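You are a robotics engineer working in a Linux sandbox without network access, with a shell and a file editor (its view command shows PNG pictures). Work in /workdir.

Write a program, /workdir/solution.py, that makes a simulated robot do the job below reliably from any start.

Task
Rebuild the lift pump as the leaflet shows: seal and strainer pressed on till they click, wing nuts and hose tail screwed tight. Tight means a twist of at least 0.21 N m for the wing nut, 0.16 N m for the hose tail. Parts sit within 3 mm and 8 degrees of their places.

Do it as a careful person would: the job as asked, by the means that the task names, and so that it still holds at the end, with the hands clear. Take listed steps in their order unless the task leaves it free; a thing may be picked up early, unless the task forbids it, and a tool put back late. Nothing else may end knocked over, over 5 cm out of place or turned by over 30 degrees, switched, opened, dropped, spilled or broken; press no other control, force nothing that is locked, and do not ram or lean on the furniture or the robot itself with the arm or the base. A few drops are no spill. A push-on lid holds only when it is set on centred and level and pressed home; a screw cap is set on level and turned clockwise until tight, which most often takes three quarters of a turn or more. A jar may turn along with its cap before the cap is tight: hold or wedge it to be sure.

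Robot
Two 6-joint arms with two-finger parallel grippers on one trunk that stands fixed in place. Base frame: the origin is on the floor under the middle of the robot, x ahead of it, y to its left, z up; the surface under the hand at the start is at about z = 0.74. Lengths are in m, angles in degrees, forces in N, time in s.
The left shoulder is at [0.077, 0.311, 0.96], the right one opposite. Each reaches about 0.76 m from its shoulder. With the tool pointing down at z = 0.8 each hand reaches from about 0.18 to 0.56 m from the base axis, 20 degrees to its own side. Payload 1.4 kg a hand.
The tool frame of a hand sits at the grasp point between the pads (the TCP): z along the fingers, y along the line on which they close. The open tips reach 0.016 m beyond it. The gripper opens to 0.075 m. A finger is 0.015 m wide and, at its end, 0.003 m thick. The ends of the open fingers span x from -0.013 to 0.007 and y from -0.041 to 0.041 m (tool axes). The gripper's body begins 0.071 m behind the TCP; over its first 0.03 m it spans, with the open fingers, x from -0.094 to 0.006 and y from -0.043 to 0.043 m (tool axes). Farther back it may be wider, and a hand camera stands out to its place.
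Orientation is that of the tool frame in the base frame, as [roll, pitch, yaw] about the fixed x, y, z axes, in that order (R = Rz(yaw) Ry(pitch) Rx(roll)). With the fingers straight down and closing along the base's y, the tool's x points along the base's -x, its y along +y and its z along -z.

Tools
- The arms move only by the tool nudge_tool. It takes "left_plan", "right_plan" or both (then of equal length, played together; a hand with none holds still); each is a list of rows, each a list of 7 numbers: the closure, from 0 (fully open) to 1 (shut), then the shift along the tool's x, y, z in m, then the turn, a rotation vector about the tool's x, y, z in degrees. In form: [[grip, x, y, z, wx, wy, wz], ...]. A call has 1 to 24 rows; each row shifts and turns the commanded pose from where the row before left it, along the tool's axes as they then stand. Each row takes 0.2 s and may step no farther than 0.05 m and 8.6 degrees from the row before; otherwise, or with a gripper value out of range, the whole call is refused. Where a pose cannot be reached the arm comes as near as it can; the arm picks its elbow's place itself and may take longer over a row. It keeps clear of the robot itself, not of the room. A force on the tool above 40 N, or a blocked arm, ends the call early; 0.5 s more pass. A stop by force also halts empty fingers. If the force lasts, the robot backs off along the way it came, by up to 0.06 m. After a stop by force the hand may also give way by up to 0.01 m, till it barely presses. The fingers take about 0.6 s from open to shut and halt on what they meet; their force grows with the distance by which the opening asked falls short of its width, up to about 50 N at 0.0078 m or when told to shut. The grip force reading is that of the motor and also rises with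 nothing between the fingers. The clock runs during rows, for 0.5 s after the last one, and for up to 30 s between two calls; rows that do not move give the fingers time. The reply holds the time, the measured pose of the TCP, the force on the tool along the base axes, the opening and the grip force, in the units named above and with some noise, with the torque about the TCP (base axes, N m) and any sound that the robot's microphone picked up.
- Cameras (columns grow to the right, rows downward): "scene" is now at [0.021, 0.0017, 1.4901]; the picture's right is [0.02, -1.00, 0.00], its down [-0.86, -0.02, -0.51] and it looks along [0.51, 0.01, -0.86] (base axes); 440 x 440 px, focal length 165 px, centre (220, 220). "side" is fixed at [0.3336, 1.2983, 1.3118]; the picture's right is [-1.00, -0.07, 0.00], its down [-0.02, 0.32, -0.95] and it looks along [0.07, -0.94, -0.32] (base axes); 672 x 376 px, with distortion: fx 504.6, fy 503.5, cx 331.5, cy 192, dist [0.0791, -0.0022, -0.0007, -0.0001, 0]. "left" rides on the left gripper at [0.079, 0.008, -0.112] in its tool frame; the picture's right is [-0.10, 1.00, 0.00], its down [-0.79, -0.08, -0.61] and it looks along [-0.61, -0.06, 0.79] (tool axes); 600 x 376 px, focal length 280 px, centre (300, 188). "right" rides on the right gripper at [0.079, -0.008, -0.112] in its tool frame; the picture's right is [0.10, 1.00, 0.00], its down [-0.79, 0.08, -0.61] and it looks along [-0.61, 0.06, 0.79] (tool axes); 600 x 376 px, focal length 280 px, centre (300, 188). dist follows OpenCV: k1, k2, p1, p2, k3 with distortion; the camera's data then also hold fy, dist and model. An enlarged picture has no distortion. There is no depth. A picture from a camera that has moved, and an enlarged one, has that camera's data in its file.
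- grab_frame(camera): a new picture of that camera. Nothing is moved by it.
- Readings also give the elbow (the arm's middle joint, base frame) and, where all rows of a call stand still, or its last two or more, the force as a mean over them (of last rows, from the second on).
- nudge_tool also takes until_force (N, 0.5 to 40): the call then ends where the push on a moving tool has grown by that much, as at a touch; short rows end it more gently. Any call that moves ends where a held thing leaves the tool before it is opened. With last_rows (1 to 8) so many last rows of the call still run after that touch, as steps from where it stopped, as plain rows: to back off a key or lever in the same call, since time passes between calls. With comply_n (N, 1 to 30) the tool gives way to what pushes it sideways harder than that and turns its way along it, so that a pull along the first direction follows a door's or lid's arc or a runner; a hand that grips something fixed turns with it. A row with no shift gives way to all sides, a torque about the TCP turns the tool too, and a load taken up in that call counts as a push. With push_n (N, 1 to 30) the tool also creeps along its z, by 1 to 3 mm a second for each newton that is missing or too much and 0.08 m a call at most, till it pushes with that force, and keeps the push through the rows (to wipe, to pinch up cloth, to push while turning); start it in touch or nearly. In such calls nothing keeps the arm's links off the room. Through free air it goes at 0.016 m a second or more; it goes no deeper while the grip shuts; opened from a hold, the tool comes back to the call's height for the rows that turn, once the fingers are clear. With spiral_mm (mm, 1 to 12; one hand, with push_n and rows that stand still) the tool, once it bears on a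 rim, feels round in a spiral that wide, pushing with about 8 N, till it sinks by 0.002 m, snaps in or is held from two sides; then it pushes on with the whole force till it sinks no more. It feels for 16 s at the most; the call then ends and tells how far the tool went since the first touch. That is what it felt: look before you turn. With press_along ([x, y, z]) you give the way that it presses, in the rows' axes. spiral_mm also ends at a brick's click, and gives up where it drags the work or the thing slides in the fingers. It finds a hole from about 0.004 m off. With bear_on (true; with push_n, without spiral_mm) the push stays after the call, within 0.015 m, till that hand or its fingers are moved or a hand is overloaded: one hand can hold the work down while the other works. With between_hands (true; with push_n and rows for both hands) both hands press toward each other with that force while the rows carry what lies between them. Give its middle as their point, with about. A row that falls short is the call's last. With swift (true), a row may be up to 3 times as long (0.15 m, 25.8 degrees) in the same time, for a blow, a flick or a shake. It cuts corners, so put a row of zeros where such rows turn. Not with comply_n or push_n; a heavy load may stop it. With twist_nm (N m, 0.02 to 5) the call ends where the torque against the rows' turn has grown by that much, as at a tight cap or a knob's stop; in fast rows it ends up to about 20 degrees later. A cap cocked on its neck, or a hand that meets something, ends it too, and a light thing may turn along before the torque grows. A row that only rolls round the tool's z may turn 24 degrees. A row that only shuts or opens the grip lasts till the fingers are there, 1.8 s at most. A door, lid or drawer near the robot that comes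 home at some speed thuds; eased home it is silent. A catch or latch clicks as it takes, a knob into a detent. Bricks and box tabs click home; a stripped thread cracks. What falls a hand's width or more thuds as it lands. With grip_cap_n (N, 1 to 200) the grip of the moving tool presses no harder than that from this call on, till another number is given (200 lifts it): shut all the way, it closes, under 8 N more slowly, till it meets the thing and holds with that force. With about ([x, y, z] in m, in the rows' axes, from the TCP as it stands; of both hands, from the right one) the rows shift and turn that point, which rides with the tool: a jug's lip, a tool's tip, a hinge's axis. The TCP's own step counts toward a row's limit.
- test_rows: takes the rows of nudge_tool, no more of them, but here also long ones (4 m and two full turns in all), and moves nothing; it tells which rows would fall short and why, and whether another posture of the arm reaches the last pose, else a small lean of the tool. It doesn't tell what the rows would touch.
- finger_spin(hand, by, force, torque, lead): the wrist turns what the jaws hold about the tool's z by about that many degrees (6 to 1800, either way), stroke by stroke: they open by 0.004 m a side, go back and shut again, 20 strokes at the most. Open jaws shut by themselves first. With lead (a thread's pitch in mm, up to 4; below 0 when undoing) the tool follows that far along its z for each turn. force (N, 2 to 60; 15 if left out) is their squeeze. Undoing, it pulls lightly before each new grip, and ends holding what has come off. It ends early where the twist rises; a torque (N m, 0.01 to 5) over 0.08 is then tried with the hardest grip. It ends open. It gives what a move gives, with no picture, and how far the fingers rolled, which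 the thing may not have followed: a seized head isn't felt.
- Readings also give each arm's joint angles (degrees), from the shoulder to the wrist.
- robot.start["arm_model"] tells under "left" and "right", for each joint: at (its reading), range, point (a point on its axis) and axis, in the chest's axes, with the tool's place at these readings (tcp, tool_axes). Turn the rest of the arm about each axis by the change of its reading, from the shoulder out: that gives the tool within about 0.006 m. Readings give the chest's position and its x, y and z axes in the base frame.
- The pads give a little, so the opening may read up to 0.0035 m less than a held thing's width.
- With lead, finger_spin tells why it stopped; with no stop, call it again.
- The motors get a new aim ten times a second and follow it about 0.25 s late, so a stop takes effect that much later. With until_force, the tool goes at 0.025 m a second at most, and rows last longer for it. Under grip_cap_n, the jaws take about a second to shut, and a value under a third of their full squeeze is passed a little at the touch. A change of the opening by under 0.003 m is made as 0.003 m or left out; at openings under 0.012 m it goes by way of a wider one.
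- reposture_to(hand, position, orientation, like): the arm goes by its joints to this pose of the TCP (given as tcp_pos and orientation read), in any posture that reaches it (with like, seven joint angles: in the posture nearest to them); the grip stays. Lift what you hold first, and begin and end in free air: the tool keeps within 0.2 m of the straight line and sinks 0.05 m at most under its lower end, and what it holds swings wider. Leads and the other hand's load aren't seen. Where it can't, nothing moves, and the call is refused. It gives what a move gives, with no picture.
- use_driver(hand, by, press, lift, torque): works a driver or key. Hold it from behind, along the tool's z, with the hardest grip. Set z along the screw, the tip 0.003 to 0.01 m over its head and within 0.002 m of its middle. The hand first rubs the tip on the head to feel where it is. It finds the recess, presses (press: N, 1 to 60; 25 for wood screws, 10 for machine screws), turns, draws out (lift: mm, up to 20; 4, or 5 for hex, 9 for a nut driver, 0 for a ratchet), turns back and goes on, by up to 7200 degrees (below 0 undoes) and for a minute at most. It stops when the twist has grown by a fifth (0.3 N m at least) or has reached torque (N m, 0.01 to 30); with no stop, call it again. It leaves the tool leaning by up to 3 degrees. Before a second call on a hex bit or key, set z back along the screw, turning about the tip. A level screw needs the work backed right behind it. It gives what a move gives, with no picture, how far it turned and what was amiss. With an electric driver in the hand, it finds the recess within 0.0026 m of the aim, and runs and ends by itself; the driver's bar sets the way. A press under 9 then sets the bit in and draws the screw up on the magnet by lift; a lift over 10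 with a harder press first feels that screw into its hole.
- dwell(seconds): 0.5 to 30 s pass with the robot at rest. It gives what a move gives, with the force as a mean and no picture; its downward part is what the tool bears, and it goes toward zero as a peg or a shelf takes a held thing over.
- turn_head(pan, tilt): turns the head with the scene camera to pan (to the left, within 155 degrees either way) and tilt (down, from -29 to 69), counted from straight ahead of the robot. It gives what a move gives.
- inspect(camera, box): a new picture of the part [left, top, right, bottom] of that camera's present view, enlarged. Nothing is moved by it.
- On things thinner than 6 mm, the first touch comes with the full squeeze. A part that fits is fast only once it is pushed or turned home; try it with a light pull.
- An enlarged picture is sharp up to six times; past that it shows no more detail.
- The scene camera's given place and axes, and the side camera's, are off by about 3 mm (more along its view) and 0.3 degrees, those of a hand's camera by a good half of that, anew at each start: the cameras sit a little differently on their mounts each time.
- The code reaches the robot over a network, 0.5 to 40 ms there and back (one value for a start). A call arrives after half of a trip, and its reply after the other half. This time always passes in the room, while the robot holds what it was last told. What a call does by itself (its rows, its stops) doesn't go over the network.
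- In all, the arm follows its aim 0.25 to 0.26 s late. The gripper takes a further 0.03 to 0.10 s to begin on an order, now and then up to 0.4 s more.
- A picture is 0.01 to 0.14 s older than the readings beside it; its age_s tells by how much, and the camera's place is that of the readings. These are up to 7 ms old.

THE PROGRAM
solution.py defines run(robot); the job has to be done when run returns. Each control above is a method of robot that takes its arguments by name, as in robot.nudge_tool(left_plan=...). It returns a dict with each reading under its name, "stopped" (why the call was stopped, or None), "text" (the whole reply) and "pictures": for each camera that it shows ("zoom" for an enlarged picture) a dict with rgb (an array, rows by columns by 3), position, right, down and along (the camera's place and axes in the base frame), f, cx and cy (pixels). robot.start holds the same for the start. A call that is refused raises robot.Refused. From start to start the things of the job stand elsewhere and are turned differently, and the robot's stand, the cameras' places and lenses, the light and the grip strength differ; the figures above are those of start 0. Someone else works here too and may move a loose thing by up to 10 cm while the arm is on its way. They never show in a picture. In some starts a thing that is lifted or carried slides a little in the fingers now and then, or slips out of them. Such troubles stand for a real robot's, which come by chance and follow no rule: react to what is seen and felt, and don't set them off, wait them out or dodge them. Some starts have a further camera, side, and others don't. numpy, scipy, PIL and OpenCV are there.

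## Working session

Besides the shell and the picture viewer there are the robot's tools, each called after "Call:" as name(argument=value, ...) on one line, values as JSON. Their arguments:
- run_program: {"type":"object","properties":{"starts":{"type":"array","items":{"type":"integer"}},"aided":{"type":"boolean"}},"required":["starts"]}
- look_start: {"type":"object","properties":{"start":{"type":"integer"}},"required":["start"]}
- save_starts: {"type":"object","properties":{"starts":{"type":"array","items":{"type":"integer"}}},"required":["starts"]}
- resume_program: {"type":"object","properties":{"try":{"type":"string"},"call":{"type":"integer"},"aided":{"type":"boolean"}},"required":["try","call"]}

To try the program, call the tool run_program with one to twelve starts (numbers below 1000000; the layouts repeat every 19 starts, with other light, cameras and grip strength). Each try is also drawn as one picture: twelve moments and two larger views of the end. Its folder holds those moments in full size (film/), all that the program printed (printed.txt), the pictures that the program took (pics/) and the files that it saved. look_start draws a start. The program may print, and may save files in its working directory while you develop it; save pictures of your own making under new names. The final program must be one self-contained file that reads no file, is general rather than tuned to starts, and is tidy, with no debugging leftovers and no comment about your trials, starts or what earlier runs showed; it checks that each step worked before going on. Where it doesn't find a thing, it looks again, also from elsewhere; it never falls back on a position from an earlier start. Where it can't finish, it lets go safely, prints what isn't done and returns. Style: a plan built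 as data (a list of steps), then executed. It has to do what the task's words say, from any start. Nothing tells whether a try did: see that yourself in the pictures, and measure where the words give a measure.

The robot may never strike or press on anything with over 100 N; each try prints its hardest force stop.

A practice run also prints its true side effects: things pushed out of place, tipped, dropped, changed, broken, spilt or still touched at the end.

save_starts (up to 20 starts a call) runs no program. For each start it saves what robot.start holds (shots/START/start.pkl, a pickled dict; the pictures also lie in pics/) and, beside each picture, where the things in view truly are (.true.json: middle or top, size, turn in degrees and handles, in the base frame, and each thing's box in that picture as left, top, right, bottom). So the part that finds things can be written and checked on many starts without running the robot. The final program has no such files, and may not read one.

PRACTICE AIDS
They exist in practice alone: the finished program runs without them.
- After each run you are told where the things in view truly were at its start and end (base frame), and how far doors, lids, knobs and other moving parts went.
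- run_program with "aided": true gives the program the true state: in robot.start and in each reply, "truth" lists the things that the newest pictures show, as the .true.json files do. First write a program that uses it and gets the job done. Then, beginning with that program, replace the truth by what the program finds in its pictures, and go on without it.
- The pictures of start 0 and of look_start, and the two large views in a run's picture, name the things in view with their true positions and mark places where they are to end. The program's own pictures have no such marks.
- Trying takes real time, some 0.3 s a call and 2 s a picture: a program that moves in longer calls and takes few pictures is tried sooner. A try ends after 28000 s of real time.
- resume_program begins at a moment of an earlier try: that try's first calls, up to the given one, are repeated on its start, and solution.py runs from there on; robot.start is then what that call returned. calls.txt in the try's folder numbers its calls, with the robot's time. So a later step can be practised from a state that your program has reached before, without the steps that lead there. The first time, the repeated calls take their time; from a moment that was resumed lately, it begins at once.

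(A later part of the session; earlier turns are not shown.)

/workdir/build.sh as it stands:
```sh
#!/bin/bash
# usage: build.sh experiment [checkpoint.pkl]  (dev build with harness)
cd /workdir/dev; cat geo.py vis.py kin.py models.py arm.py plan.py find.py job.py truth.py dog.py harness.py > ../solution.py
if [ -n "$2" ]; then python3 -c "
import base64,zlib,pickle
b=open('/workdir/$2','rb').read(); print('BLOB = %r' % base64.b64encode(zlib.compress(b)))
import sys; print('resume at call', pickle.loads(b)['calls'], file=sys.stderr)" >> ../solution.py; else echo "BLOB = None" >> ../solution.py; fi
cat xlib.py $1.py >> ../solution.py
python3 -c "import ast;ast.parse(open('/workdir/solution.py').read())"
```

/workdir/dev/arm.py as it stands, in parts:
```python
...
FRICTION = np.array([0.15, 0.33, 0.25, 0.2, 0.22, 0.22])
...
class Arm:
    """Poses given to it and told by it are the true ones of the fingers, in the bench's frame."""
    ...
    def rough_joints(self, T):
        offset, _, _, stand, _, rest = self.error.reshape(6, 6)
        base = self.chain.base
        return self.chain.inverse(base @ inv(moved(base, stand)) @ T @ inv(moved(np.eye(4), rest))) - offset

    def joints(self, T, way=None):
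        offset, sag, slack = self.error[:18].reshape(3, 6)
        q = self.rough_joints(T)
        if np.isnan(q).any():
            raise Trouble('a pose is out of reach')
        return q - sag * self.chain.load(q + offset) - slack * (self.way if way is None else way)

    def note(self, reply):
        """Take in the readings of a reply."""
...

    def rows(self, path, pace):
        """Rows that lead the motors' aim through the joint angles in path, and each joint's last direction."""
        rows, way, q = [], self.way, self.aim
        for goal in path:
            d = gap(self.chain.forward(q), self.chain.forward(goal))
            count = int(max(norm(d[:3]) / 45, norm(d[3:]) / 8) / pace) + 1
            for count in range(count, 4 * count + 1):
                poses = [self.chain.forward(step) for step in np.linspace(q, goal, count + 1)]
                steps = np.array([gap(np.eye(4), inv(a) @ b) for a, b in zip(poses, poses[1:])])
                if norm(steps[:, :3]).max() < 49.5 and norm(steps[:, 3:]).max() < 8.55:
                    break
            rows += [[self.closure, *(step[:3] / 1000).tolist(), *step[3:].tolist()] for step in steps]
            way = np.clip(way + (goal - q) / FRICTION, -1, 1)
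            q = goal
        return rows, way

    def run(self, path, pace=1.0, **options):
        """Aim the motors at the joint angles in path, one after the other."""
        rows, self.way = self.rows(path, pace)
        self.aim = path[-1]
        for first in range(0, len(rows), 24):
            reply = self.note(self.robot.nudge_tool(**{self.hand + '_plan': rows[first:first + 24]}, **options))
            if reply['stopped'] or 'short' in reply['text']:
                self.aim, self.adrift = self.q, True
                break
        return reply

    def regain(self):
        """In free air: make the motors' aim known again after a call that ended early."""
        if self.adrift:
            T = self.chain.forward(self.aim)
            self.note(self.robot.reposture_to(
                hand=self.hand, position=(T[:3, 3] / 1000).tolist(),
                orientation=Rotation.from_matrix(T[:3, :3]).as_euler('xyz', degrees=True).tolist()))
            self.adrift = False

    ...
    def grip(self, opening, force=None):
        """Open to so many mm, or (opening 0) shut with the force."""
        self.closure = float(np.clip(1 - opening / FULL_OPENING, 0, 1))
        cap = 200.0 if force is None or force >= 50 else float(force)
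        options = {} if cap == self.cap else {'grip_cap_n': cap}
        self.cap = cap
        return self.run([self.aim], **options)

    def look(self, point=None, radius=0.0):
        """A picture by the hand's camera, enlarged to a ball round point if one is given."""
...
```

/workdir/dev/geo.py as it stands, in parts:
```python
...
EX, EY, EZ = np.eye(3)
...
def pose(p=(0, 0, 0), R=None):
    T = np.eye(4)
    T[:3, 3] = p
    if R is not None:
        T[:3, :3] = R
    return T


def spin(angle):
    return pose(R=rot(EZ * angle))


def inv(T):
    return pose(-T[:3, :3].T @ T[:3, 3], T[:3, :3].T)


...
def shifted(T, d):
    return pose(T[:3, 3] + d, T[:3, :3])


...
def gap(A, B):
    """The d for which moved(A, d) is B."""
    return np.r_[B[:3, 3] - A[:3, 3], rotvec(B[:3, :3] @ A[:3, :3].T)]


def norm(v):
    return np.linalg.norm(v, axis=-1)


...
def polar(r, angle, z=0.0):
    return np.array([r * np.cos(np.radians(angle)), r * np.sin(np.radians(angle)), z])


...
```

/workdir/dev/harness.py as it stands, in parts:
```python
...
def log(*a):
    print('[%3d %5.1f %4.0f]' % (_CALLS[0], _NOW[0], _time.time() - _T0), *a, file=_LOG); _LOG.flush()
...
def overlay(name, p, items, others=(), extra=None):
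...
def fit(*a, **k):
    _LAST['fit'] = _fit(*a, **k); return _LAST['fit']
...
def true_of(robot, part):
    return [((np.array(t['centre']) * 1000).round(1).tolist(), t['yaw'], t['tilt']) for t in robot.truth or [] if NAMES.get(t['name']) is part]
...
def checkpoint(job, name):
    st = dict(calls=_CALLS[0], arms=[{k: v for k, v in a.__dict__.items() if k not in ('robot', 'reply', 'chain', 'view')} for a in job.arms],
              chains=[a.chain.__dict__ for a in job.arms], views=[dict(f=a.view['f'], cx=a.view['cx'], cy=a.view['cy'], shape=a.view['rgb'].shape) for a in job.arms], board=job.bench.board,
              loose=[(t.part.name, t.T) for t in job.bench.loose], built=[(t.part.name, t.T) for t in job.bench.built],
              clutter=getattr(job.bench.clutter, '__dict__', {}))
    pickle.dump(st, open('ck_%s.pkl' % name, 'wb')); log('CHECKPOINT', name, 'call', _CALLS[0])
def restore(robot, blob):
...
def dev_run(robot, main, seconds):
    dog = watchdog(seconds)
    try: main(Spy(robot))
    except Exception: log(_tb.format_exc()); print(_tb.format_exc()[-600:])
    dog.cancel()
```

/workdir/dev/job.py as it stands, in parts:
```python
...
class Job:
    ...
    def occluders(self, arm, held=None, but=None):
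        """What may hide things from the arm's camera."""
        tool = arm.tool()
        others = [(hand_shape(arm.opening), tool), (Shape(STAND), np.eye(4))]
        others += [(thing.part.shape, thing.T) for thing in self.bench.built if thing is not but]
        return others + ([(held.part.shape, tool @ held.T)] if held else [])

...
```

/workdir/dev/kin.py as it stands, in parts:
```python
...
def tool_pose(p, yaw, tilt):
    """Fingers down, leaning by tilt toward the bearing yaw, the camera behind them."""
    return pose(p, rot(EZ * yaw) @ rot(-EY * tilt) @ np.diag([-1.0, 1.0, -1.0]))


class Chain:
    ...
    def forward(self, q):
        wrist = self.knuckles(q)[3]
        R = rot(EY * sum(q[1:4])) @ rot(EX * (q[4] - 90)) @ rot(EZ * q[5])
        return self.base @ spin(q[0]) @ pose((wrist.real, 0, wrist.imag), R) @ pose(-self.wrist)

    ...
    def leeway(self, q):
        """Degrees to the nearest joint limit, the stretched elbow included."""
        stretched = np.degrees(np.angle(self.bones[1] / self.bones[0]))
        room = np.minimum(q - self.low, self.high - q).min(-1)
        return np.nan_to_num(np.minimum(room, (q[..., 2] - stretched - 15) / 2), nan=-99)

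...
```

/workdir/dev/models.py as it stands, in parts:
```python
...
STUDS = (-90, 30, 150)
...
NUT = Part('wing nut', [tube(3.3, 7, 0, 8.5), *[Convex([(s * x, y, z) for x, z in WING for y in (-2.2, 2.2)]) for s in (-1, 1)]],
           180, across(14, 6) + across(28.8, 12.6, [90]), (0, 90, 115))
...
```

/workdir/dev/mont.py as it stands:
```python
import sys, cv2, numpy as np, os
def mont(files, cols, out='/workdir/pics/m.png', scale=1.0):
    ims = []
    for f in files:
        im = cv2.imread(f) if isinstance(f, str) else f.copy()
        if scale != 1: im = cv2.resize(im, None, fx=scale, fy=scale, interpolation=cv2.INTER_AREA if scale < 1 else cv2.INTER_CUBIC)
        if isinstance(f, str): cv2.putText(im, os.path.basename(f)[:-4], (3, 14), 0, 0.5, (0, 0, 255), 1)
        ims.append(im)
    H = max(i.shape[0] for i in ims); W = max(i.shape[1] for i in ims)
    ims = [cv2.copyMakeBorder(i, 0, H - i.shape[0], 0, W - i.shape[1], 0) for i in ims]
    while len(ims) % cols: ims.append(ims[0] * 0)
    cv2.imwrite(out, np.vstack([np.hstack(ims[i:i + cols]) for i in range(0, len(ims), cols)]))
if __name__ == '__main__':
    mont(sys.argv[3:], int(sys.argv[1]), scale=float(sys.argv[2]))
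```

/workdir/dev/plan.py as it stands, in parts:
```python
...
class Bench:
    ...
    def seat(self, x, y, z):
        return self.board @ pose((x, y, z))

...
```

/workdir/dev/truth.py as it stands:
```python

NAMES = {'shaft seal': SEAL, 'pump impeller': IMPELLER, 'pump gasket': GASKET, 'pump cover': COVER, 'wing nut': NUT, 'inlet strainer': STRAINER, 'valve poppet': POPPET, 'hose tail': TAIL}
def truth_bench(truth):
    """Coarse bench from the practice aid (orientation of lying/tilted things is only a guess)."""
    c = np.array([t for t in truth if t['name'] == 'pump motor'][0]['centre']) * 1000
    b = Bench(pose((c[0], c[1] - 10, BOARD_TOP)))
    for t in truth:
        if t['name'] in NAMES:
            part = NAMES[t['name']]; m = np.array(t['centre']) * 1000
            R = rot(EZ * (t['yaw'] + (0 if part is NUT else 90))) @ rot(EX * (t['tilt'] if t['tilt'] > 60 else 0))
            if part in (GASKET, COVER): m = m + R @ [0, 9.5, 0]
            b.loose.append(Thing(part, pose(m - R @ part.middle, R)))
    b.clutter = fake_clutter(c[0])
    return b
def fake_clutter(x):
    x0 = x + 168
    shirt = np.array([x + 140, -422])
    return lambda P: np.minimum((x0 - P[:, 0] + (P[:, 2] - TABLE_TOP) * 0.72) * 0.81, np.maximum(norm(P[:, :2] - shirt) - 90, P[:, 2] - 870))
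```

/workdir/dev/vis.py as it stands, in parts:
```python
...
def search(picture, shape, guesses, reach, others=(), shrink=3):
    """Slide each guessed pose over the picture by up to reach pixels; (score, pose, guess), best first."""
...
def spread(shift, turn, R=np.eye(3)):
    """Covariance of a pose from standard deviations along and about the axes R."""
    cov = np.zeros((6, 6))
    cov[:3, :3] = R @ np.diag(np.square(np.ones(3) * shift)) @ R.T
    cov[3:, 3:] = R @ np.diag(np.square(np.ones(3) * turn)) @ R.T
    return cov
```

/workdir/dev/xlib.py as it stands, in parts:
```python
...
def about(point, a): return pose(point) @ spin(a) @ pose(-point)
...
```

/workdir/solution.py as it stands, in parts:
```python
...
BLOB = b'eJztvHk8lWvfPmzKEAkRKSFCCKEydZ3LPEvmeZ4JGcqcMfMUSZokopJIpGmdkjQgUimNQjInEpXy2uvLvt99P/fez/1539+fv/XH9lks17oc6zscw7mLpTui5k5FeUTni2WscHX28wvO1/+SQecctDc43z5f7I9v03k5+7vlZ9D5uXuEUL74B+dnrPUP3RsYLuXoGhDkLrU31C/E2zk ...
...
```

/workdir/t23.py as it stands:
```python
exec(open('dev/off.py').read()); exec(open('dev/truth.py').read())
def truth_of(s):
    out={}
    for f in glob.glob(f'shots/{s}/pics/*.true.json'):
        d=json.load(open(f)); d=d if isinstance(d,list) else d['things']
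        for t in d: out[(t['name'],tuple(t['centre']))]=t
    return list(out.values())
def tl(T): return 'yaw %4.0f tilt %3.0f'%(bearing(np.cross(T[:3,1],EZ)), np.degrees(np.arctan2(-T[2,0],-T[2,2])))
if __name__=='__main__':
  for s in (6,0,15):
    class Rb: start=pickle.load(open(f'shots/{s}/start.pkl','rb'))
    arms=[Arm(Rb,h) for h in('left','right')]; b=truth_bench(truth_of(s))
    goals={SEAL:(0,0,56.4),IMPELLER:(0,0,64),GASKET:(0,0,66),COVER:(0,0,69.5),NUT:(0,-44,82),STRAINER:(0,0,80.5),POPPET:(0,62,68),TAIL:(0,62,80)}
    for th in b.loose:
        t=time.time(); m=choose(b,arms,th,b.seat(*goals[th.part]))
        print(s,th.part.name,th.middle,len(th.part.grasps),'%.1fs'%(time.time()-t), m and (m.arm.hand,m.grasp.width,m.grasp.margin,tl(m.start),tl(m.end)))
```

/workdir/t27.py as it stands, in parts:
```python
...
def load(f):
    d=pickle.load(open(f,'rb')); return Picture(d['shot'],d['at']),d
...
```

```bash
cd /workdir/runs/016_start6; cut -c1-220 log.txt | head -120; python3 ../../dev/mont.py 3 0.7 $(ls o*.png | grep -v learn | head -15)
```

```text
[242 217.6    1] PLAN wing nut right p [ 528.  -108.1  759.9] yaw 1 tilt 20 -> p [395.  -29.  850.9] yaw 90 tilt 20 28.8 6.3
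[244 219.6    3]  sight wing nut True share 0.39 [  0.32   0.6    1.14   1.02   0.21 179.82] mid [ 533.43 -107.38  750.14] tilt 1 o001_sightwingnut
[244 219.6    3]   truth [([507.0, 138.0, 761.0], 91.0, 90), ([533.0, -108.0, 749.0], -89.0, 0), ([233.0, -224.0, 747.0], -63.0, 90)]
[249 225.9    9]  sight wing nut True share 0.38 [ 0.15 -0.97  0.38  0.02 -1.39 -2.1 ] mid [ 533.35 -108.35  750.52] tilt 1 o002_sightwingnut
[252 228.4   13]  held wing nut True share 0.45 [-0.86  0.04 -0.04  1.09 -1.15  2.15] at [ 1.45  0.04 20.8 ] open 28.6 o003_heldwingnut
[252 228.4   13]   truth [([507.0, 138.0, 761.0], 91.0, 90), ([532.0, -107.0, 793.0], -89.0, 1), ([233.0, -224.0, 747.0], -63.0, 90)] est [ 531.57 -105.72  793.91]
[254 232.7   19]  learn right True [ 0.23  0.2  -0.2   0.02 -0.01  0.01] mount [-1.75  2.32  0.9 ] o004_learn
[255 232.7   20]  held wing nut True share 0.43 [-0.    0.02  0.06 -0.44  0.36 -0.76] at [ 1.45  0.06 20.85] open 28.6 o005_heldwingnut
[257 233.7   22]  learn right True [ 0.09 -0.06  0.17 -0.    0.01 -0.02] mount [-1.75  2.32  0.89] o006_learn
[263 243.0   56]   settle [ 0.36  0.71 -0.34 -0.3   0.09  0.16] [-0.03  0.25 -0.4  -0.4   0.08 -0.19]
[264 243.0   56]   snap o007_above
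[264 243.0   56]    above part-goal [ 0.45 -1.65 11.19] lag [ 0.39  0.67 -0.71  0.35  0.48  0.25] F [1.1, 0.8, -0.4] [-0.01, 0.0, -0.03] open 28.4 [([507.0, 138.0, 761.0], 91.0, 90), ([395.0, -25.0, 848.0], 34.0, 5), ([2
[266 244.0   64]   snap o008_down
[266 244.0   64]    down part-goal [ 0.41 -1.6  10.1 ] lag [ 0.38  0.77 -0.43 -0.03  0.49  0.19] F [0.1, -1.0, 2.6] [0.0, 0.06, 0.04] open 28.4 [([507.0, 138.0, 761.0], 91.0, 90), ([395.0, -25.0, 847.0], 34.0, 5), ([233.
[268 245.0   71]   snap o009_down
[268 245.0   71]    down part-goal [ 0.14 -1.48  9.81] lag [ 0.29  0.92 -0.03 -0.58  0.34  0.13] F [-3.0, -3.1, 3.2] [0.05, 0.07, -0.06] open 28.4 [([507.0, 138.0, 761.0], 91.0, 90), ([395.0, -25.0, 847.0], 34.0, 5), ([2
[270 245.9   78]   snap o010_down
[270 245.9   78]    down part-goal [ 0.34 -1.46  9.94] lag [ 0.33  1.1   0.39 -1.14  0.41  0.1 ] F [0.3, 0.9, 4.6] [0.01, 0.07, 0.03] open 28.4 [([507.0, 138.0, 761.0], 91.0, 90), ([395.0, -25.0, 847.0], 34.0, 5), ([233.
[272 246.9   85]   snap o011_down
[272 246.9   85]    down part-goal [ 0.16 -1.25  9.74] lag [ 0.3   1.25  0.78 -1.68  0.41  0.04] F [0.8, -0.5, 5.6] [0.01, 0.08, 0.04] open 28.4 [([507.0, 138.0, 761.0], 91.0, 90), ([395.0, -25.0, 847.0], 34.0, 5), ([233
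[272 246.9   85] CHECKPOINT nut_on call 272
[273 248.5   96]   turn -30 off [-0.98 -0.8  10.13 -0.12 -0.24 -0.09] lag [0.07 0.85 0.07 0.13 0.14 0.07] F [2.7, 0.6, 3.2] [0.0, 0.09, 0.05] open 28.4 z 106.8
[274 250.0  106]   turn -60 off [-1.29 -0.36 10.09 -0.42  0.01 -0.18] lag [-0.06  0.39  0.64 -0.26 -0.05 -0.06] F [1.6, -0.1, 2.3] [0.03, 0.09, 0.04] open 28.4 z 106.8
[275 251.5  116]   turn -90 off [-1.06 -0.24  9.77 -0.11  0.16  0.06] lag [ 0.09  0.36  0.62 -0.06  0.33  0.21] F [0.0, -0.3, 0.4] [0.04, 0.02, 0.02] open 28.4 z 106.4
[276 253.1  126]   turn -120 off [-0.93  0.29 10.02 -0.15 -0.15 -0.18] lag [-0.05  1.04  0.06  0.5  -0.07 -0.11] F [-2.9, -3.5, 1.0] [0.05, -0.02, 0.06] open 28.4 z 106.7
[277 254.6  136]   turn -150 off [-0.7   0.48 10.13  0.06 -0.17  0.27] lag [ 0.02  1.23 -0.15  0.81  0.11  0.36] F [-1.3, -1.8, 1.2] [0.08, -0.02, 0.05] open 28.4 z 106.8
[278 256.1  147]   turn -180 off [-0.57 -0.09  9.96  0.13 -0.34  0.15] lag [ 0.03  1.46 -0.64  1.08 -0.01  0.26] F [-1.4, -2.4, 0.9] [0.01, -0.03, 0.04] open 28.4 z 106.6
[279 256.1  147]   snap o012_stroke
[279 256.1  147] [([507.0, 138.0, 761.0], 91.0, 90), ([395.0, -24.0, 847.0], -146.0, 4), ([233.0, -224.0, 747.0], -63.0, 90)]
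[283 263.1  159]   nut [-0.56 -0.    9.51 -0.22 -0.4   1.98] 0.12852418260169138 o013_nut [([507.0, 138.0, 761.0], 91.0, 90), ([395.0, -24.0, 846.0], -146.0, 0), ([233.0, -224.0, 747.0], -63.0, 90)]
[286 267.7  179]   turn -30 off [-0.39 -1.3   8.43 -0.13 -0.14 -0.06] lag [0.18 0.66 0.11 0.14 0.19 0.22] F [3.1, 0.9, 2.7] [-0.04, 0.2, 0.04] open 28.4 z 105.1
[287 269.2  189]   turn -60 off [-0.79 -1.36  8.5  -0.24 -0.07  0.02] lag [ 0.14  0.57  0.35 -0.04  0.15  0.3 ] F [5.4, 2.3, 1.5] [-0.08, 0.08, 0.06] open 28.4 z 105.2
[288 270.8  200]   turn -90 off [-1.35 -0.95  7.78 -0.26  0.05 -0.2 ] lag [ 0.06  0.46  0.37  0.08  0.06 -0.01] F [0.3, -1.9, 1.3] [0.11, 0.03, 0.05] open 28.4 z 104.5
[289 272.3  211]   turn -120 off [-1.5  -0.62  8.32  0.01  0.17  0.18] lag [ 0.13  1.19 -0.09  0.44  0.4   0.34] F [-2.6, -2.5, 1.2] [-0.01, -0.04, 0.07] open 28.4 z 105.0
[290 273.9  222]   turn -150 off [-1.37  0.27  8.04 -0.12  0.35  0.13] lag [0.06 0.86 0.39 0.08 0.32 0.23] F [-4.4, -5.5, 1.1] [0.35, -0.06, 0.1] open 28.4 z 104.7
[291 275.5  233]   turn -180 off [-0.35 -1.19  8.17 -0.2   0.12 -0.05] lag [0.21 1.03 0.16 0.11 0.06 0.23] F [1.3, 1.6, 1.8] [0.0, -0.01, 0.09] open 28.4 z 104.8
[292 275.5  233]   snap o014_stroke
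[292 275.5  233] [([507.0, 138.0, 761.0], 91.0, 90), ([395.0, -24.0, 846.0], 35.0, 0), ([233.0, -224.0, 747.0], -63.0, 90)]
[296 282.5  245]   nut [-0.13 -0.1   7.91 -0.52 -0.28 -0.31] 0.3802887360216454 o015_nut [([507.0, 138.0, 761.0], 91.0, 90), ([395.0, -24.0, 846.0], 35.0, 0), ([233.0, -224.0, 747.0], -63.0, 90)]
[299 286.6  261]   turn -30 off [-0.68 -0.11  7.12 -0.14 -0.05 -0.23] lag [ 0.04  0.52  0.36  0.04  0.19 -0.1 ] F [3.3, 2.0, 1.6] [-0.01, 0.11, 0.09] open 28.6 z 103.8
[300 288.1  271]   turn -60 off [-0.37 -0.38  6.89  0.2  -0.06  0.19] lag [0.21 0.57 0.24 0.32 0.56 0.43] F [2.2, 0.0, 1.2] [0.03, 0.12, 0.07] open 28.6 z 103.6
[301 289.6  281]   turn -90 off [-0.54 -0.36  6.86  0.28 -0.05  0.23] lag [0.22 0.65 0.17 0.52 0.6  0.44] F [2.5, 1.5, 2.0] [-0.12, -0.07, 0.09] open 28.6 z 103.5
[302 291.1  291]   turn -120 off [-0.3  -0.52  7.32  0.01  0.17  0.18] lag [0.23 0.98 0.22 0.37 0.44 0.43] F [-1.0, -2.2, 1.3] [0.1, -0.08, 0.09] open 28.6 z 104.0
[303 292.7  302]   turn -150 off [-0.57 -0.43  7.05  0.06  0.05  0.03] lag [ 0.17  1.14 -0.1   0.64  0.26  0.25] F [-2.0, -1.7, 0.2] [0.12, -0.02, 0.1] open 28.6 z 103.7
[304 294.2  313]   turn -180 off [-1.14 -1.39  7.18 -0.15  0.05  0.08] lag [ 0.16  1.31 -0.32  0.44  0.04  0.31] F [1.1, 1.6, 1.7] [-0.01, -0.02, 0.09] open 28.6 z 103.8
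[305 294.2  314]   snap o016_stroke
[305 294.2  314] [([507.0, 138.0, 761.0], 91.0, 90), ([395.0, -24.0, 845.0], -146.0, 0), ([233.0, -224.0, 747.0], -63.0, 90)]
[309 301.3  326]   nut [-0.37 -0.79  5.73  0.44  0.29 -0.96] 0.40081358297589215 o017_nut [([507.0, 138.0, 761.0], 91.0, 90), ([395.0, -24.0, 845.0], -146.0, 0), ([233.0, -224.0, 747.0], -63.0, 90)]
[312 305.4  344]   turn -30 off [-0.47 -0.41  5.43 -0.02 -0.23  0.21] lag [0.1  0.69 0.2  0.1  0.26 0.4 ] F [3.8, 1.5, 2.3] [-0.03, 0.18, 0.05] open 28.6 z 102.1
[313 306.9  354]   turn -60 off [-0.46 -0.28  5.59 -0.01 -0.28  0.49] lag [0.08 0.62 0.27 0.25 0.33 0.68] F [6.6, 3.1, 1.7] [0.05, 0.29, 0.07] open 28.6 z 102.3
[314 308.5  364]   turn -90 off [-0.82 -0.66  5.18 -0.14 -0.11  0.5 ] lag [0.09 0.52 0.32 0.29 0.29 0.69] F [2.6, 1.0, 1.1] [-0.04, -0.03, 0.06] open 28.6 z 101.8
[315 310.0  374]   turn -120 off [-0.49 -0.53  5.73 -0.08  0.06  0.15] lag [0.16 1.04 0.14 0.4  0.27 0.37] F [2.2, 2.4, -0.5] [-0.06, -0.02, 0.08] open 28.6 z 102.4
[316 311.5  384]   turn -150 off [-1.06 -0.34  5.45 -0.03  0.09  0.1 ] lag [ 0.11  1.13 -0.08  0.54  0.21  0.26] F [-1.9, -2.3, 0.5] [0.1, -0.02, 0.1] open 28.6 z 102.1
[317 313.1  394]   turn -180 off [-0.73 -1.2   5.27 -0.04 -0.11 -0.05] lag [ 0.17  1.36 -0.48  0.69  0.02  0.17] F [-0.5, -2.8, 1.3] [-0.05, -0.02, 0.1] open 28.6 z 101.9
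[318 313.1  394]   snap o018_stroke
[318 313.1  394] [([507.0, 138.0, 761.0], 91.0, 90), ([395.0, -24.0, 845.0], 34.0, 0), ([233.0, -224.0, 747.0], -63.0, 90)]
[322 320.2  407]   nut [-0.69 -0.44  5.24  0.4   0.36 -0.94] 0.41970593194484423 o019_nut [([507.0, 138.0, 761.0], 91.0, 90), ([395.0, -24.0, 845.0], 34.0, 0), ([233.0, -224.0, 747.0], -63.0, 90)]
[325 324.2  422]   turn -30 off [-0.57 -0.71  5.62  0.16 -0.02  0.17] lag [0.23 0.67 0.15 0.1  0.56 0.46] F [3.8, 1.9, 1.4] [-0.07, 0.15, 0.09] open 28.6 z 102.3
[326 325.8  432]   turn -60 off [-0.46 -0.78  5.09  0.15  0.06  0.32] lag [0.27 0.49 0.31 0.17 0.66 0.6 ] F [-0.3, 0.2, 1.1] [-0.04, -0.15, 0.03] open 28.6 z 101.8
[327 327.3  442]   turn -90 off [-0.43 -0.87  5.27  0.09  0.06  0.4 ] lag [0.26 0.54 0.42 0.17 0.59 0.66] F [1.5, 1.3, 1.1] [0.01, -0.04, 0.1] open 28.6 z 101.9
[328 328.8  452]   turn -120 off [-0.78 -0.53  5.12  0.13 -0.12  0.11] lag [ 0.15  1.26 -0.42  1.    0.3   0.31] F [-2.4, -2.1, 1.2] [0.04, 0.07, 0.12] open 28.6 z 101.8
[329 330.4  463]   turn -150 off [-0.66 -0.55  5.35  0.27  0.06  0.1 ] lag [ 0.25  1.34 -0.31  0.82  0.44  0.37] F [-1.6, -1.5, 0.7] [0.05, -0.03, 0.05] open 28.6 z 102.0
[330 331.9  473]   turn -180 off [-0.43 -1.91  5.48  0.18 -0.07  0.18] lag [ 0.34  1.61 -0.81  1.04  0.21  0.6 ] F [1.6, 3.2, 0.4] [-0.12, 0.06, 0.08] open 28.6 z 102.2
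[331 331.9  473]   snap o020_stroke
[331 331.9  473] [([507.0, 138.0, 761.0], 91.0, 90), ([395.0, -24.0, 844.0], -146.0, 0), ([233.0, -224.0, 747.0], -63.0, 90)]
[335 338.9  485]   nut [-0.45 -0.24  5.21  0.71  0.07 -1.14] 0.4053485308616304 o021_nut [([507.0, 138.0, 761.0], 91.0, 90), ([395.0, -24.0, 844.0], -146.0, 0), ([233.0, -224.0, 747.0], -63.0, 90)]
[338 343.0  500]   turn -30 off [-0.57 -0.7   6.22 -0.15  0.05  0.71] lag [ 0.15  0.38  0.63 -0.48  0.42  0.96] F [2.4, 1.4, 1.3] [0.08, -0.15, 0.04] open 28.4 z 102.9
[339 344.6  512]   turn -60 off [-0.57 -0.67  6.4  -0.19 -0.19  0.59] lag [ 0.08  0.53  0.43 -0.04  0.27  0.8 ] F [6.3, 3.0, 0.3] [0.1, 0.09, 0.08] open 28.4 z 103.1
[340 346.2  522]   turn -90 off [-0.14 -1.66  6.08  0.07 -0.08  0.26] lag [0.32 0.64 0.13 0.46 0.46 0.63] F [-1.5, -1.3, 0.2] [-0.01, -0.03, 0.09] open 28.4 z 102.8
[341 347.7  533]   turn -120 off [-0.69 -0.73  6.33  0.02  0.07  0.38] lag [ 0.2   1.13 -0.1   0.64  0.42  0.61] F [-1.6, -1.4, -0.4] [0.06, -0.1, 0.09] open 28.4 z 103.0
[342 349.2  544]   turn -150 off [-0.86 -0.64  6.15  0.14  0.02  0.36] lag [ 0.19  1.35 -0.42  0.94  0.35  0.61] F [-0.5, -2.3, -0.4] [0.07, -0.01, 0.1] open 28.4 z 102.8
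[343 350.8  554]   turn -180 off [-1.43 -1.2   6.07  0.02  0.16  0.08] lag [ 0.19  1.35 -0.42  0.55  0.24  0.35] F [-3.2, -3.2, 1.0] [0.08, -0.11, 0.05] open 28.4 z 102.7
[344 350.8  555]   snap o022_stroke
[344 350.8  555] [([507.0, 138.0, 761.0], 91.0, 90), ([395.0, -24.0, 844.0], 35.0, 0), ([233.0, -224.0, 747.0], -63.0, 90)]
[348 357.8  566]   nut [-0.44 -0.73  4.68  0.49  0.35 -0.5 ] 0.39986841229957415 o023_nut [([507.0, 138.0, 761.0], 91.0, 90), ([395.0, -24.0, 844.0], 35.0, 0), ([233.0, -224.0, 747.0], -63.0, 90)]
[351 362.1  584]   turn -30 off [ 0.42 -2.52  4.65  0.17 -0.12 -0.06] lag [ 0.48  0.82 -0.06  0.23  0.51  0.48] F [6.9, 3.1, 1.0] [-0.08, 0.39, 0.04] open 28.6 z 101.3
[352 363.6  594]   turn -60 off [-0.26 -2.18  4.51  0.16 -0.15  0.06] lag [ 0.38  0.82 -0.15  0.49  0.5   0.48] F [5.3, 3.7, 0.5] [-0.01, 0.18, 0.06] open 28.6 z 101.2
[353 365.1  604]   turn -90 off [-1.51 -1.47  4.09 -0.05  0.08  0.56] lag [0.2  0.66 0.1  0.27 0.54 0.78] F [-3.0, -2.8, -0.5] [0.03, -0.1, 0.09] open 28.6 z 100.8
[354 366.7  614]   turn -120 off [-1.77 -0.73  4.33  0.11  0.08  0.21] lag [ 0.13  1.34 -0.43  0.77  0.43  0.36] F [-1.1, -1.9, -0.3] [0.07, -0.05, 0.07] open 28.6 z 101.0
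[355 368.2  623]   turn -150 off [-1.44 -0.05  4.54  0.14  0.23  0.23] lag [ 0.13  1.21 -0.08  0.51  0.46  0.39] F [-1.3, -1.6, -0.2] [0.07, -0.03, 0.02] open 28.6 z 101.2
[356 369.9  633]   turn -180 off [-1.02 -1.82  3.98  0.18  0.28  0.18] lag [ 0.37  1.4  -0.61  0.79  0.44  0.64] F [-5.3, -5.2, 0.4] [0.2, -0.33, 0.1] open 28.6 z 100.7
[357 369.9  634]   snap o024_stroke
[357 369.9  634] [([507.0, 138.0, 761.0], 91.0, 90), ([395.0, -24.0, 843.0], -145.0, 0), ([233.0, -224.0, 747.0], -63.0, 90)]
[361 377.0  645]   nut [-1.18  0.08  4.76  0.23  0.63 -0.12] 0.39383718322588285 o025_nut [([507.0, 138.0, 761.0], 91.0, 90), ([395.0, -24.0, 843.0], -146.0, 0), ([233.0, -224.0, 747.0], -63.0, 90)]
[364 381.2  661]   turn -30 off [-0.47 -0.62  4.73  0.18 -0.2   0.41] lag [0.19 0.77 0.05 0.2  0.49 0.67] F [7.2, 3.6, -0.1] [-0.05, 0.43, 0.06] open 28.6 z 101.4
[365 382.7  670]   turn -60 off [-0.65 -0.88  4.29  0.29 -0.1   0.69] lag [ 0.28  0.7  -0.02  0.45  0.78  0.96] F [2.2, 2.3, 0.6] [-0.06, -0.06, 0.05] open 28.6 z 101.0
[366 384.2  680]   turn -90 off [-0.52 -0.97  4.18  0.12 -0.16  0.46] lag [0.22 0.7  0.06 0.57 0.5  0.72] F [1.9, 1.8, 1.3] [-0.05, -0.12, 0.07] open 28.6 z 100.8
[367 385.8  689]   turn -120 off [-0.28 -1.24  4.53  0.1   0.18  0.41] lag [ 0.35  1.13 -0.06  0.61  0.6   0.75] F [-1.4, -1.9, -0.5] [0.04, -0.05, 0.09] open 28.6 z 101.2
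[368 387.3  697]   turn -150 off [-1.05 -0.75  4.45  0.27 -0.15  0.53] lag [ 0.18  1.61 -0.84  1.36  0.36  0.77] F [-1.1, -1.0, -0.1] [-0.21, 0.11, 0.07] open 28.6 z 101.1
[369 388.8  706]   turn -180 off [-1.81 -1.21  4.38  0.04  0.3  -0.05] lag [ 0.2   1.32 -0.36  0.41  0.35  0.22] F [-1.1, -2.6, 1.2] [0.17, -0.24, 0.01] open 28.6 z 101.0
[370 388.8  706]   snap o026_stroke
[370 388.8  706] [([507.0, 138.0, 761.0], 91.0, 90), ([395.0, -24.0, 843.0], 34.0, 0), ([233.0, -224.0, 747.0], -63.0, 90)]
[374 395.8  717]   nut [-0.11 -0.47  3.42  0.55 -0.02 -1.49] 0.397063307729036 o027_nut [([507.0, 138.0, 761.0], 91.0, 90), ([395.0, -24.0, 843.0], 34.0, 0), ([233.0, -224.0, 747.0], -63.0, 90)]
[377 399.9  730]   turn -30 off [-0.67 -0.81  4.53  0.18 -0.2   0.61] lag [ 0.2   0.79 -0.03  0.19  0.53  0.89] F [5.8, 4.2, 0.3] [-0.03, 0.3, 0.07] open 28.6 z 101.2
[378 401.4  739]   turn -60 off [-0.75 -1.28  4.1   0.2  -0.06  0.39] lag [ 0.29  0.71 -0.04  0.41  0.65  0.69] F [2.0, 2.4, -0.5] [-0.06, -0.13, 0.1] open 28.6 z 100.8
[379 403.0  748]   turn -90 off [-0.82 -1.27  3.98 -0.05  0.08  0.36] lag [0.23 0.55 0.35 0.13 0.49 0.63] F [1.3, 0.8, -1.6] [-0.05, -0.08, 0.07] open 28.6 z 100.7
[380 404.5  757]   turn -120 off [-0.97 -0.64  4.22  0.23 -0.21  0.65] lag [ 0.17  1.47 -0.69  1.28  0.47  0.84] F [-3.1, -3.6, -0.9] [0.2, -0.1, 0.11] open 28.6 z 100.9
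[381 406.1  767]   turn -150 off [-1.25 -0.25  4.24  0.35  0.02  0.23] lag [ 0.18  1.47 -0.57  1.07  0.49  0.43] F [0.9, 1.4, 0.5] [0.04, 0.16, 0.1] open 28.6 z 100.9
[382 407.6  777]   turn -180 off [-2.01 -1.21  4.17  0.24  0.2  -0.18] lag [ 0.22  1.53 -0.73  0.71  0.44  0.09] F [-2.0, -1.4, -0.4] [0.07, -0.1, 0.07] open 28.6 z 100.8
[383 407.6  777]   snap o028_stroke
[383 407.6  777] [([507.0, 138.0, 761.0], 91.0, 90), ([395.0, -24.0, 842.0], -146.0, 0), ([233.0, -224.0, 747.0], -63.0, 90)]
[387 415.1  792]   nut [-1.05  0.49  3.57  0.85 -0.26 -1.02] 0.40740895468873095 o029_nut [([507.0, 138.0, 761.0], 91.0, 90), ([395.0, -24.0, 842.0], -146.0, 0), ([233.0, -224.0, 747.0], -63.0, 90)]
[390 419.7  810]   turn -30 off [-0.37 -1.8   5.83  0.24  0.18  0.64] lag [ 0.44  0.59  0.26 -0.23  0.85  1.13] F [2.3, 0.9, -0.6] [0.08, -0.16, 0.03] open 28.4 z 102.5
[391 421.2  821]   turn -60 off [-0.76 -1.37  6.1   0.06  0.11  0.52] lag [ 0.29  0.58  0.37 -0.12  0.69  0.83] F [7.3, 3.6, -0.1] [0.02, 0.26, 0.11] open 28.4 z 102.8
[392 422.8  832]   turn -90 off [-1.43 -1.36  5.78  0.24  0.17  0.36] lag [ 0.3   0.74 -0.02  0.42  0.77  0.6 ] F [1.6, 2.9, -1.5] [0.02, -0.09, 0.14] open 28.4 z 102.4
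[393 424.4  843]   turn -120 off [-1.49 -0.43  6.72  0.28  0.29  0.27] lag [ 0.24  1.26 -0.13  0.51  0.75  0.45] F [4.1, 2.9, 0.3] [0.1, 0.06, 0.11] open 28.4 z 103.4
[394 425.9  853]   turn -150 off [-1.26 -1.05  5.85  0.65  0.44  0.35] lag [ 0.46  1.45 -0.74  1.21  1.05  0.77] F [-2.3, -2.3, 0.0] [0.03, 0.02, 0.1] open 28.4 z 102.5
[395 427.5  865]   turn -180 off [-2.22 -0.91  5.67  0.48  0.37  0.11] lag [ 0.29  1.6  -0.86  0.92  0.75  0.49] F [-3.2, -2.8, -0.3] [0.13, -0.19, 0.05] open 28.4 z 102.3
[396 427.5  866]   snap o030_stroke
[396 427.5  866] [([507.0, 138.0, 761.0], 91.0, 90), ([395.0, -24.0, 842.0], 35.0, 0), ([233.0, -224.0, 747.0], -63.0, 90)]
[400 434.9  883]   nut [-0.3  -0.15  5.72  0.36  0.31 -4.51] 0.1412864352496616 o031_nut [([507.0, 138.0, 761.0], 91.0, 90), ([395.0, -24.0, 842.0], 35.0, 0), ([233.0, -224.0, 747.0], -63.0, 90)]
```

View /workdir/pics/m.png

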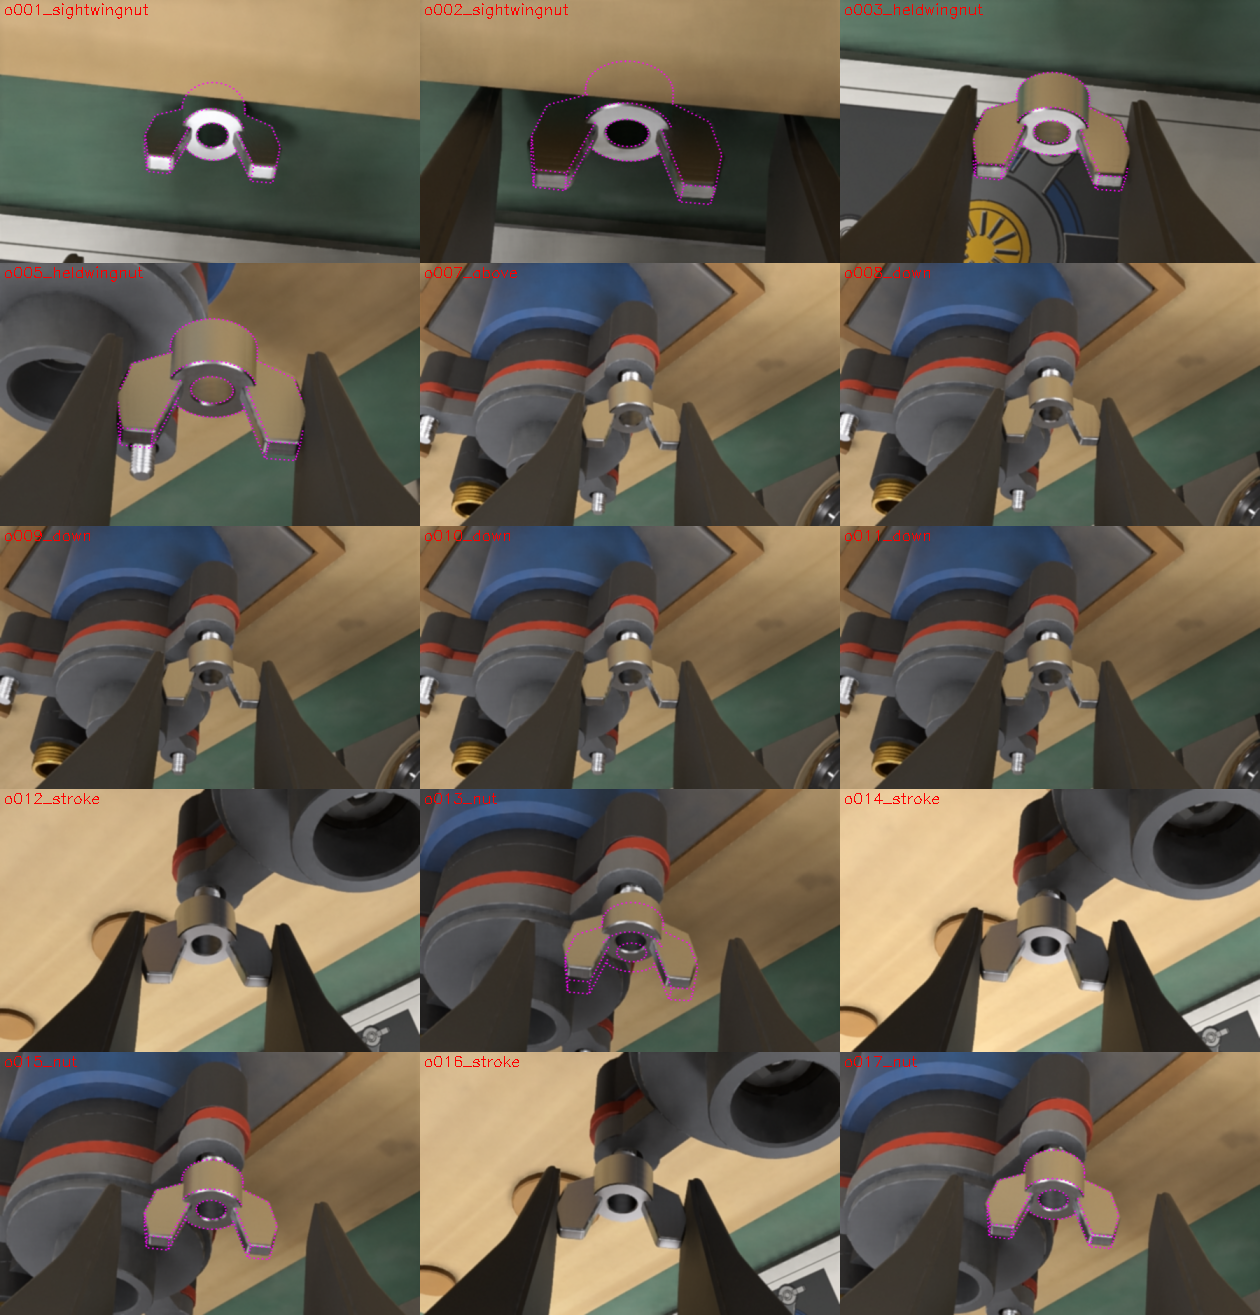

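```bash
cd /workdir
cat > t28.py <<'E'
exec(open('t23.py').read().split("if __name__")[0])
class Rb: start=pickle.load(open('shots/6/start.pkl','rb'))
arms=[Arm(Rb,h) for h in('left','right')]
boards=sorted({tuple(truth_bench(truth_of(s)).board[:2,3].round()) for s in range(19)})
print([tuple(truth_bench(truth_of(s)).board[:2,3].round().astype(int).tolist()) for s in range(19)])
yaws=np.arange(-200,201,5)
for b in boards:
    out=[]
    for at in [polar(44,a,89) for a in STUDS]+[np.array([0,62,95.])]:
        p=at+[b[0],b[1],754]; best=(0,)
        for arm in arms:
            for tilt in range(5,65,5):
                T=np.array([tool_pose(p,y,tilt)@pose((0,0,-10)) for y in yaws])
                q=arm.rough_joints(T); ok=arm.chain.leeway(q)>2
                run=0;m=0
                for i,o in enumerate(ok):
                    run=run+1 if o and (run==0 or abs(q[i]-q[i-1]).max()<25) else 0; m=max(m,run)
                best=max(best,(min(5*(m-1),200),-abs(tilt-15),arm.hand[0],tilt))
        out.append(f'{best[0]:3d}{best[2]}{best[3]:2d}')
    print(b,out)
E
python3 t28.py
```

```text
[(495, 20), (495, 70), (495, -30), (495, -30), (445, 20), (395, 20), (395, 20), (345, 20), (395, 20), (495, 20), (445, -30), (445, 20), (495, 70), (395, 20), (495, -30), (545, 20), (345, 20), (395, 20), (395, -30)]
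(np.float64(345.0), np.float64(20.0)) ['200r15', '200r15', '200r15', '200r15']
(np.float64(395.0), np.float64(-30.0)) ['200r15', '200r15', '200r15', '200r15']
(np.float64(395.0), np.float64(20.0)) ['200r15', '200l15', '200r15', '200l15']
(np.float64(445.0), np.float64(-30.0)) ['200r15', '160r20', '200r15', '200l15']
(np.float64(445.0), np.float64(20.0)) ['200r15', '200l15', '200r15', '200l15']
(np.float64(495.0), np.float64(-30.0)) ['200r15', '140r55', '200r15', '165l20']
(np.float64(495.0), np.float64(20.0)) ['165r25', '145l40', '200l15', '200l15']
(np.float64(495.0), np.float64(70.0)) ['165l20', '160l25', '200l15', '200l15']
(np.float64(545.0), np.float64(20.0)) ['140r50', '130l60', '160l20', '150l40']
```

```bash
cd /workdir; python3 - <<'E'
s=open('dev/arm.py').read()
i=s.index("    def rows("); j=s.index("    def regain")
s=s[:i]+'''    def rows(self, path, pace):
        """Rows that lead the motors' aim through path: joint angles, or a number for a new closure."""
        rows, limit = [], np.array([49.5, 8.55]) * pace
        for goal in path:
            if np.isscalar(goal):
                self.closure, goal = float(goal), self.aim
            for count in range(1, 200):
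                poses = [self.chain.forward(q) for q in np.linspace(self.aim, goal, count + 1)]
                steps = np.array([gap(np.eye(4), inv(a) @ b) for a, b in zip(poses, poses[1:])]).round(5)
                if (norm(steps.reshape(-1, 2, 3)) < limit).all():
                    break
            rows += [[self.closure, *(step[:3] / 1000).tolist(), *step[3:].tolist()] for step in steps]
            self.way, self.aim = np.clip(self.way + (goal - self.aim) / FRICTION, -1, 1), goal
        return rows

    def run(self, path, pace=1.0, **options):
        """Aim the motors along path at a pace of up to 3."""
        rows = self.rows(path, pace)
        if pace > 1:
            options['swift'] = True
        for first in range(0, len(rows), 24):
            reply = self.note(self.robot.nudge_tool(**{self.hand + '_plan': rows[first:first + 24]}, **options))
            if reply['stopped'] or 'short' in reply['text']:
                self.aim, self.adrift = self.q, True
                break
        return reply

'''+s[j:]
open('dev/arm.py','w').write(s)
E
cat > dev/x7.py <<'E'
def st(arm, axis, T, a, tag):
    r = arm.reply
    log('  ', tag, 'off', gap(about(axis, a) @ T, arm.tool()), 'lag', arm.aim - arm.q, 'F', r[arm.hand + '_wrist_force'], r[arm.hand + '_wrist_torque'], 'open %.1f' % arm.opening)
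def main(robot):
    job = restore(robot, BLOB); L, R = job.arms; bench = job.bench; arm = R
    goal = bench.seat(0, -44, 76.5); axis = goal[:3, 3]
    def tool(z): return tool_pose(axis + (z + 12.6) * EZ, 125, 15) @ pose((1, 0, -10))
    T = arm.tool(); T[:2, 3] += [-0.2, 1.3]
    lead = arm.lead(-2 * EZ)
    arm.run([arm.joints(about(axis, b) @ T) + lead for b in np.linspace(0, -180, 9)], 3); st(arm, axis, T, -180, 'first')
    z = 7.5
    def arc(z, a, b): return [arm.joints(about(axis, c) @ tool(z)) for c in np.linspace(a, b, 9)]
    for k in range(18):
        arm.run([1 - 40 / 75, *arc(z, -180, 0), arc(z, 0, 0)[0]], 3, grip_cap_n=15); st(arm, axis, tool(z), 0, 'back')
        if k % 4 == 0 or k > 10:
            p = arm.look(axis + 10 * EZ, 30); guess = shifted(goal @ spin(35), z * EZ)
            f = search(p, NUT.shape, [guess], 20, job.occluders(arm))[0][1]
            r = fit([p], NUT.shape, f, guess, spread((0.3, 0.3, 2), (0.5, 0.5, 10)), job.occluders(arm))
            log('  nut', gap(goal, r.T), r.share, overlay('nut', p, [(NUT.shape, r.T)]), true_of(robot, NUT)[1])
        slow = k > 10
        r = arm.run([1.0, *arc(z, 0, -180)[1:]], 1 if slow else 3, twist_nm=0.15); st(arm, axis, tool(z), -180, 'turned %d' % k)
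        if r['stopped']: break
        z = max(z - 0.53, 0.3)
    checkpoint(job, 'snug')
    arm.grip(0, 50); st(arm, axis, tool(z), -180, 'gripped')
    T = arm.tool()
    for tq in (0.1, 0.2, 0.3, 0.4, 0.5, 0.6, 0.8, 1.0, 1.3, 1.6):
        for _ in range(2):
            r = arm.run([arm.q + arm.lead(0 * EZ, -tq * EZ)] * 3); st(arm, axis, T, 0, 'torque %.1f' % tq)
        arm.look(axis + 10 * EZ, 30); log(true_of(robot, NUT)[1], [t['yaw'] for t in robot.truth if 'board' in t['name']])
        if r['stopped'] or 'heard' in r: break
def run(robot): dev_run(robot, main, 900)
E
./build.sh x7 runs/016_start6/ck_nut_on.pkl
```

```text
resume at call 272
```

Call:
resume_program(try="016_start6", call=272, aided=true)

```text
start 6: the program ran to its end; ended at 372 s after 64 calls; force stops 0; side effects: pump nut is still touched; picture: runs/017_start6/film.png
truly, at the start (base frame, m): pump impeller middle [0.32, 0.2, 0.769], turned -90.0 degrees; pump gasket middle [0.43, 0.184, 0.764], turned -90.0 degrees; pump cover middle [0.354, -0.285, 0.762], turned -161.0 degrees; valve poppet middle [0.412, 0.297, 0.773], turned -99.0 degrees; shaft seal middle [0.32, 0.135, 0.765], turned -90.0 degrees; wing nut middle [0.507, 0.136, 0.761], turned 90.0 degrees; wing nut middle [0.533, -0.108, 0.749], turned -89.0 degrees; wing nut middle [0.233, -0.224, 0.747], turned -63.0 degrees; inlet strainer middle [0.239, -0.072, 0.751], turned -6.0 degrees; hose tail middle [0.488, 0.271, 0.772], turned -66.0 degrees; pump motor middle [0.395, 0.03, 0.797], turned -90.0 degrees; lift pump kit board middle [0.395, 0.02, 0.753], turned -90.0 degrees; lift pump leaflet middle [0.666, 0.012, 0.873], turned -91.0 degrees; orange t-shirt middle [0.534, -0.422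, 0.777], its own corners (two of the hem, then the upper outer ends) [[0.462, -0.421, 0.741], [0.533, -0.408, 0.742], [0.586, -0.511, 0.741], [0.485, -0.348, 0.742]], the middle of its top edge [0.623, -0.433, 0.745], 18% lying open
truly, at the end (base frame, m): pump impeller middle [0.395, 0.019, 0.826], turned -92.0 degrees; pump gasket middle [0.394, 0.008, 0.822], turned -91.0 degrees; pump cover middle [0.394, 0.009, 0.836], turned -90.0 degrees; valve poppet middle [0.412, 0.297, 0.773], turned -99.0 degrees; wing nut middle [0.507, 0.138, 0.761], turned 91.0 degrees; wing nut middle [0.395, -0.024, 0.84], turned -151.0 degrees; wing nut middle [0.233, -0.224, 0.747], turned -63.0 degrees; inlet strainer middle [0.239, -0.072, 0.751], turned -6.0 degrees; hose tail middle [0.488, 0.271, 0.772], turned -66.0 degrees; pump motor middle [0.395, 0.03, 0.797], turned -90.0 degrees; lift pump kit board middle [0.395, 0.02, 0.753], turned -90.0 degrees; lift pump leaflet middle [0.666, 0.012, 0.873], turned -91.0 degrees; orange t-shirt middle [0.534, -0.422, 0.777], its own corners (two of the hem, then the upper outer ends) [[0.462, -0.421, 0.741], [0.533, -0.408, 0.742], [0.586, -0.511, 0.741], [0.485, -0.348, 0.742]], the middle of its top edge [0.623, -0.433, 0.745], 18% lying open
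```

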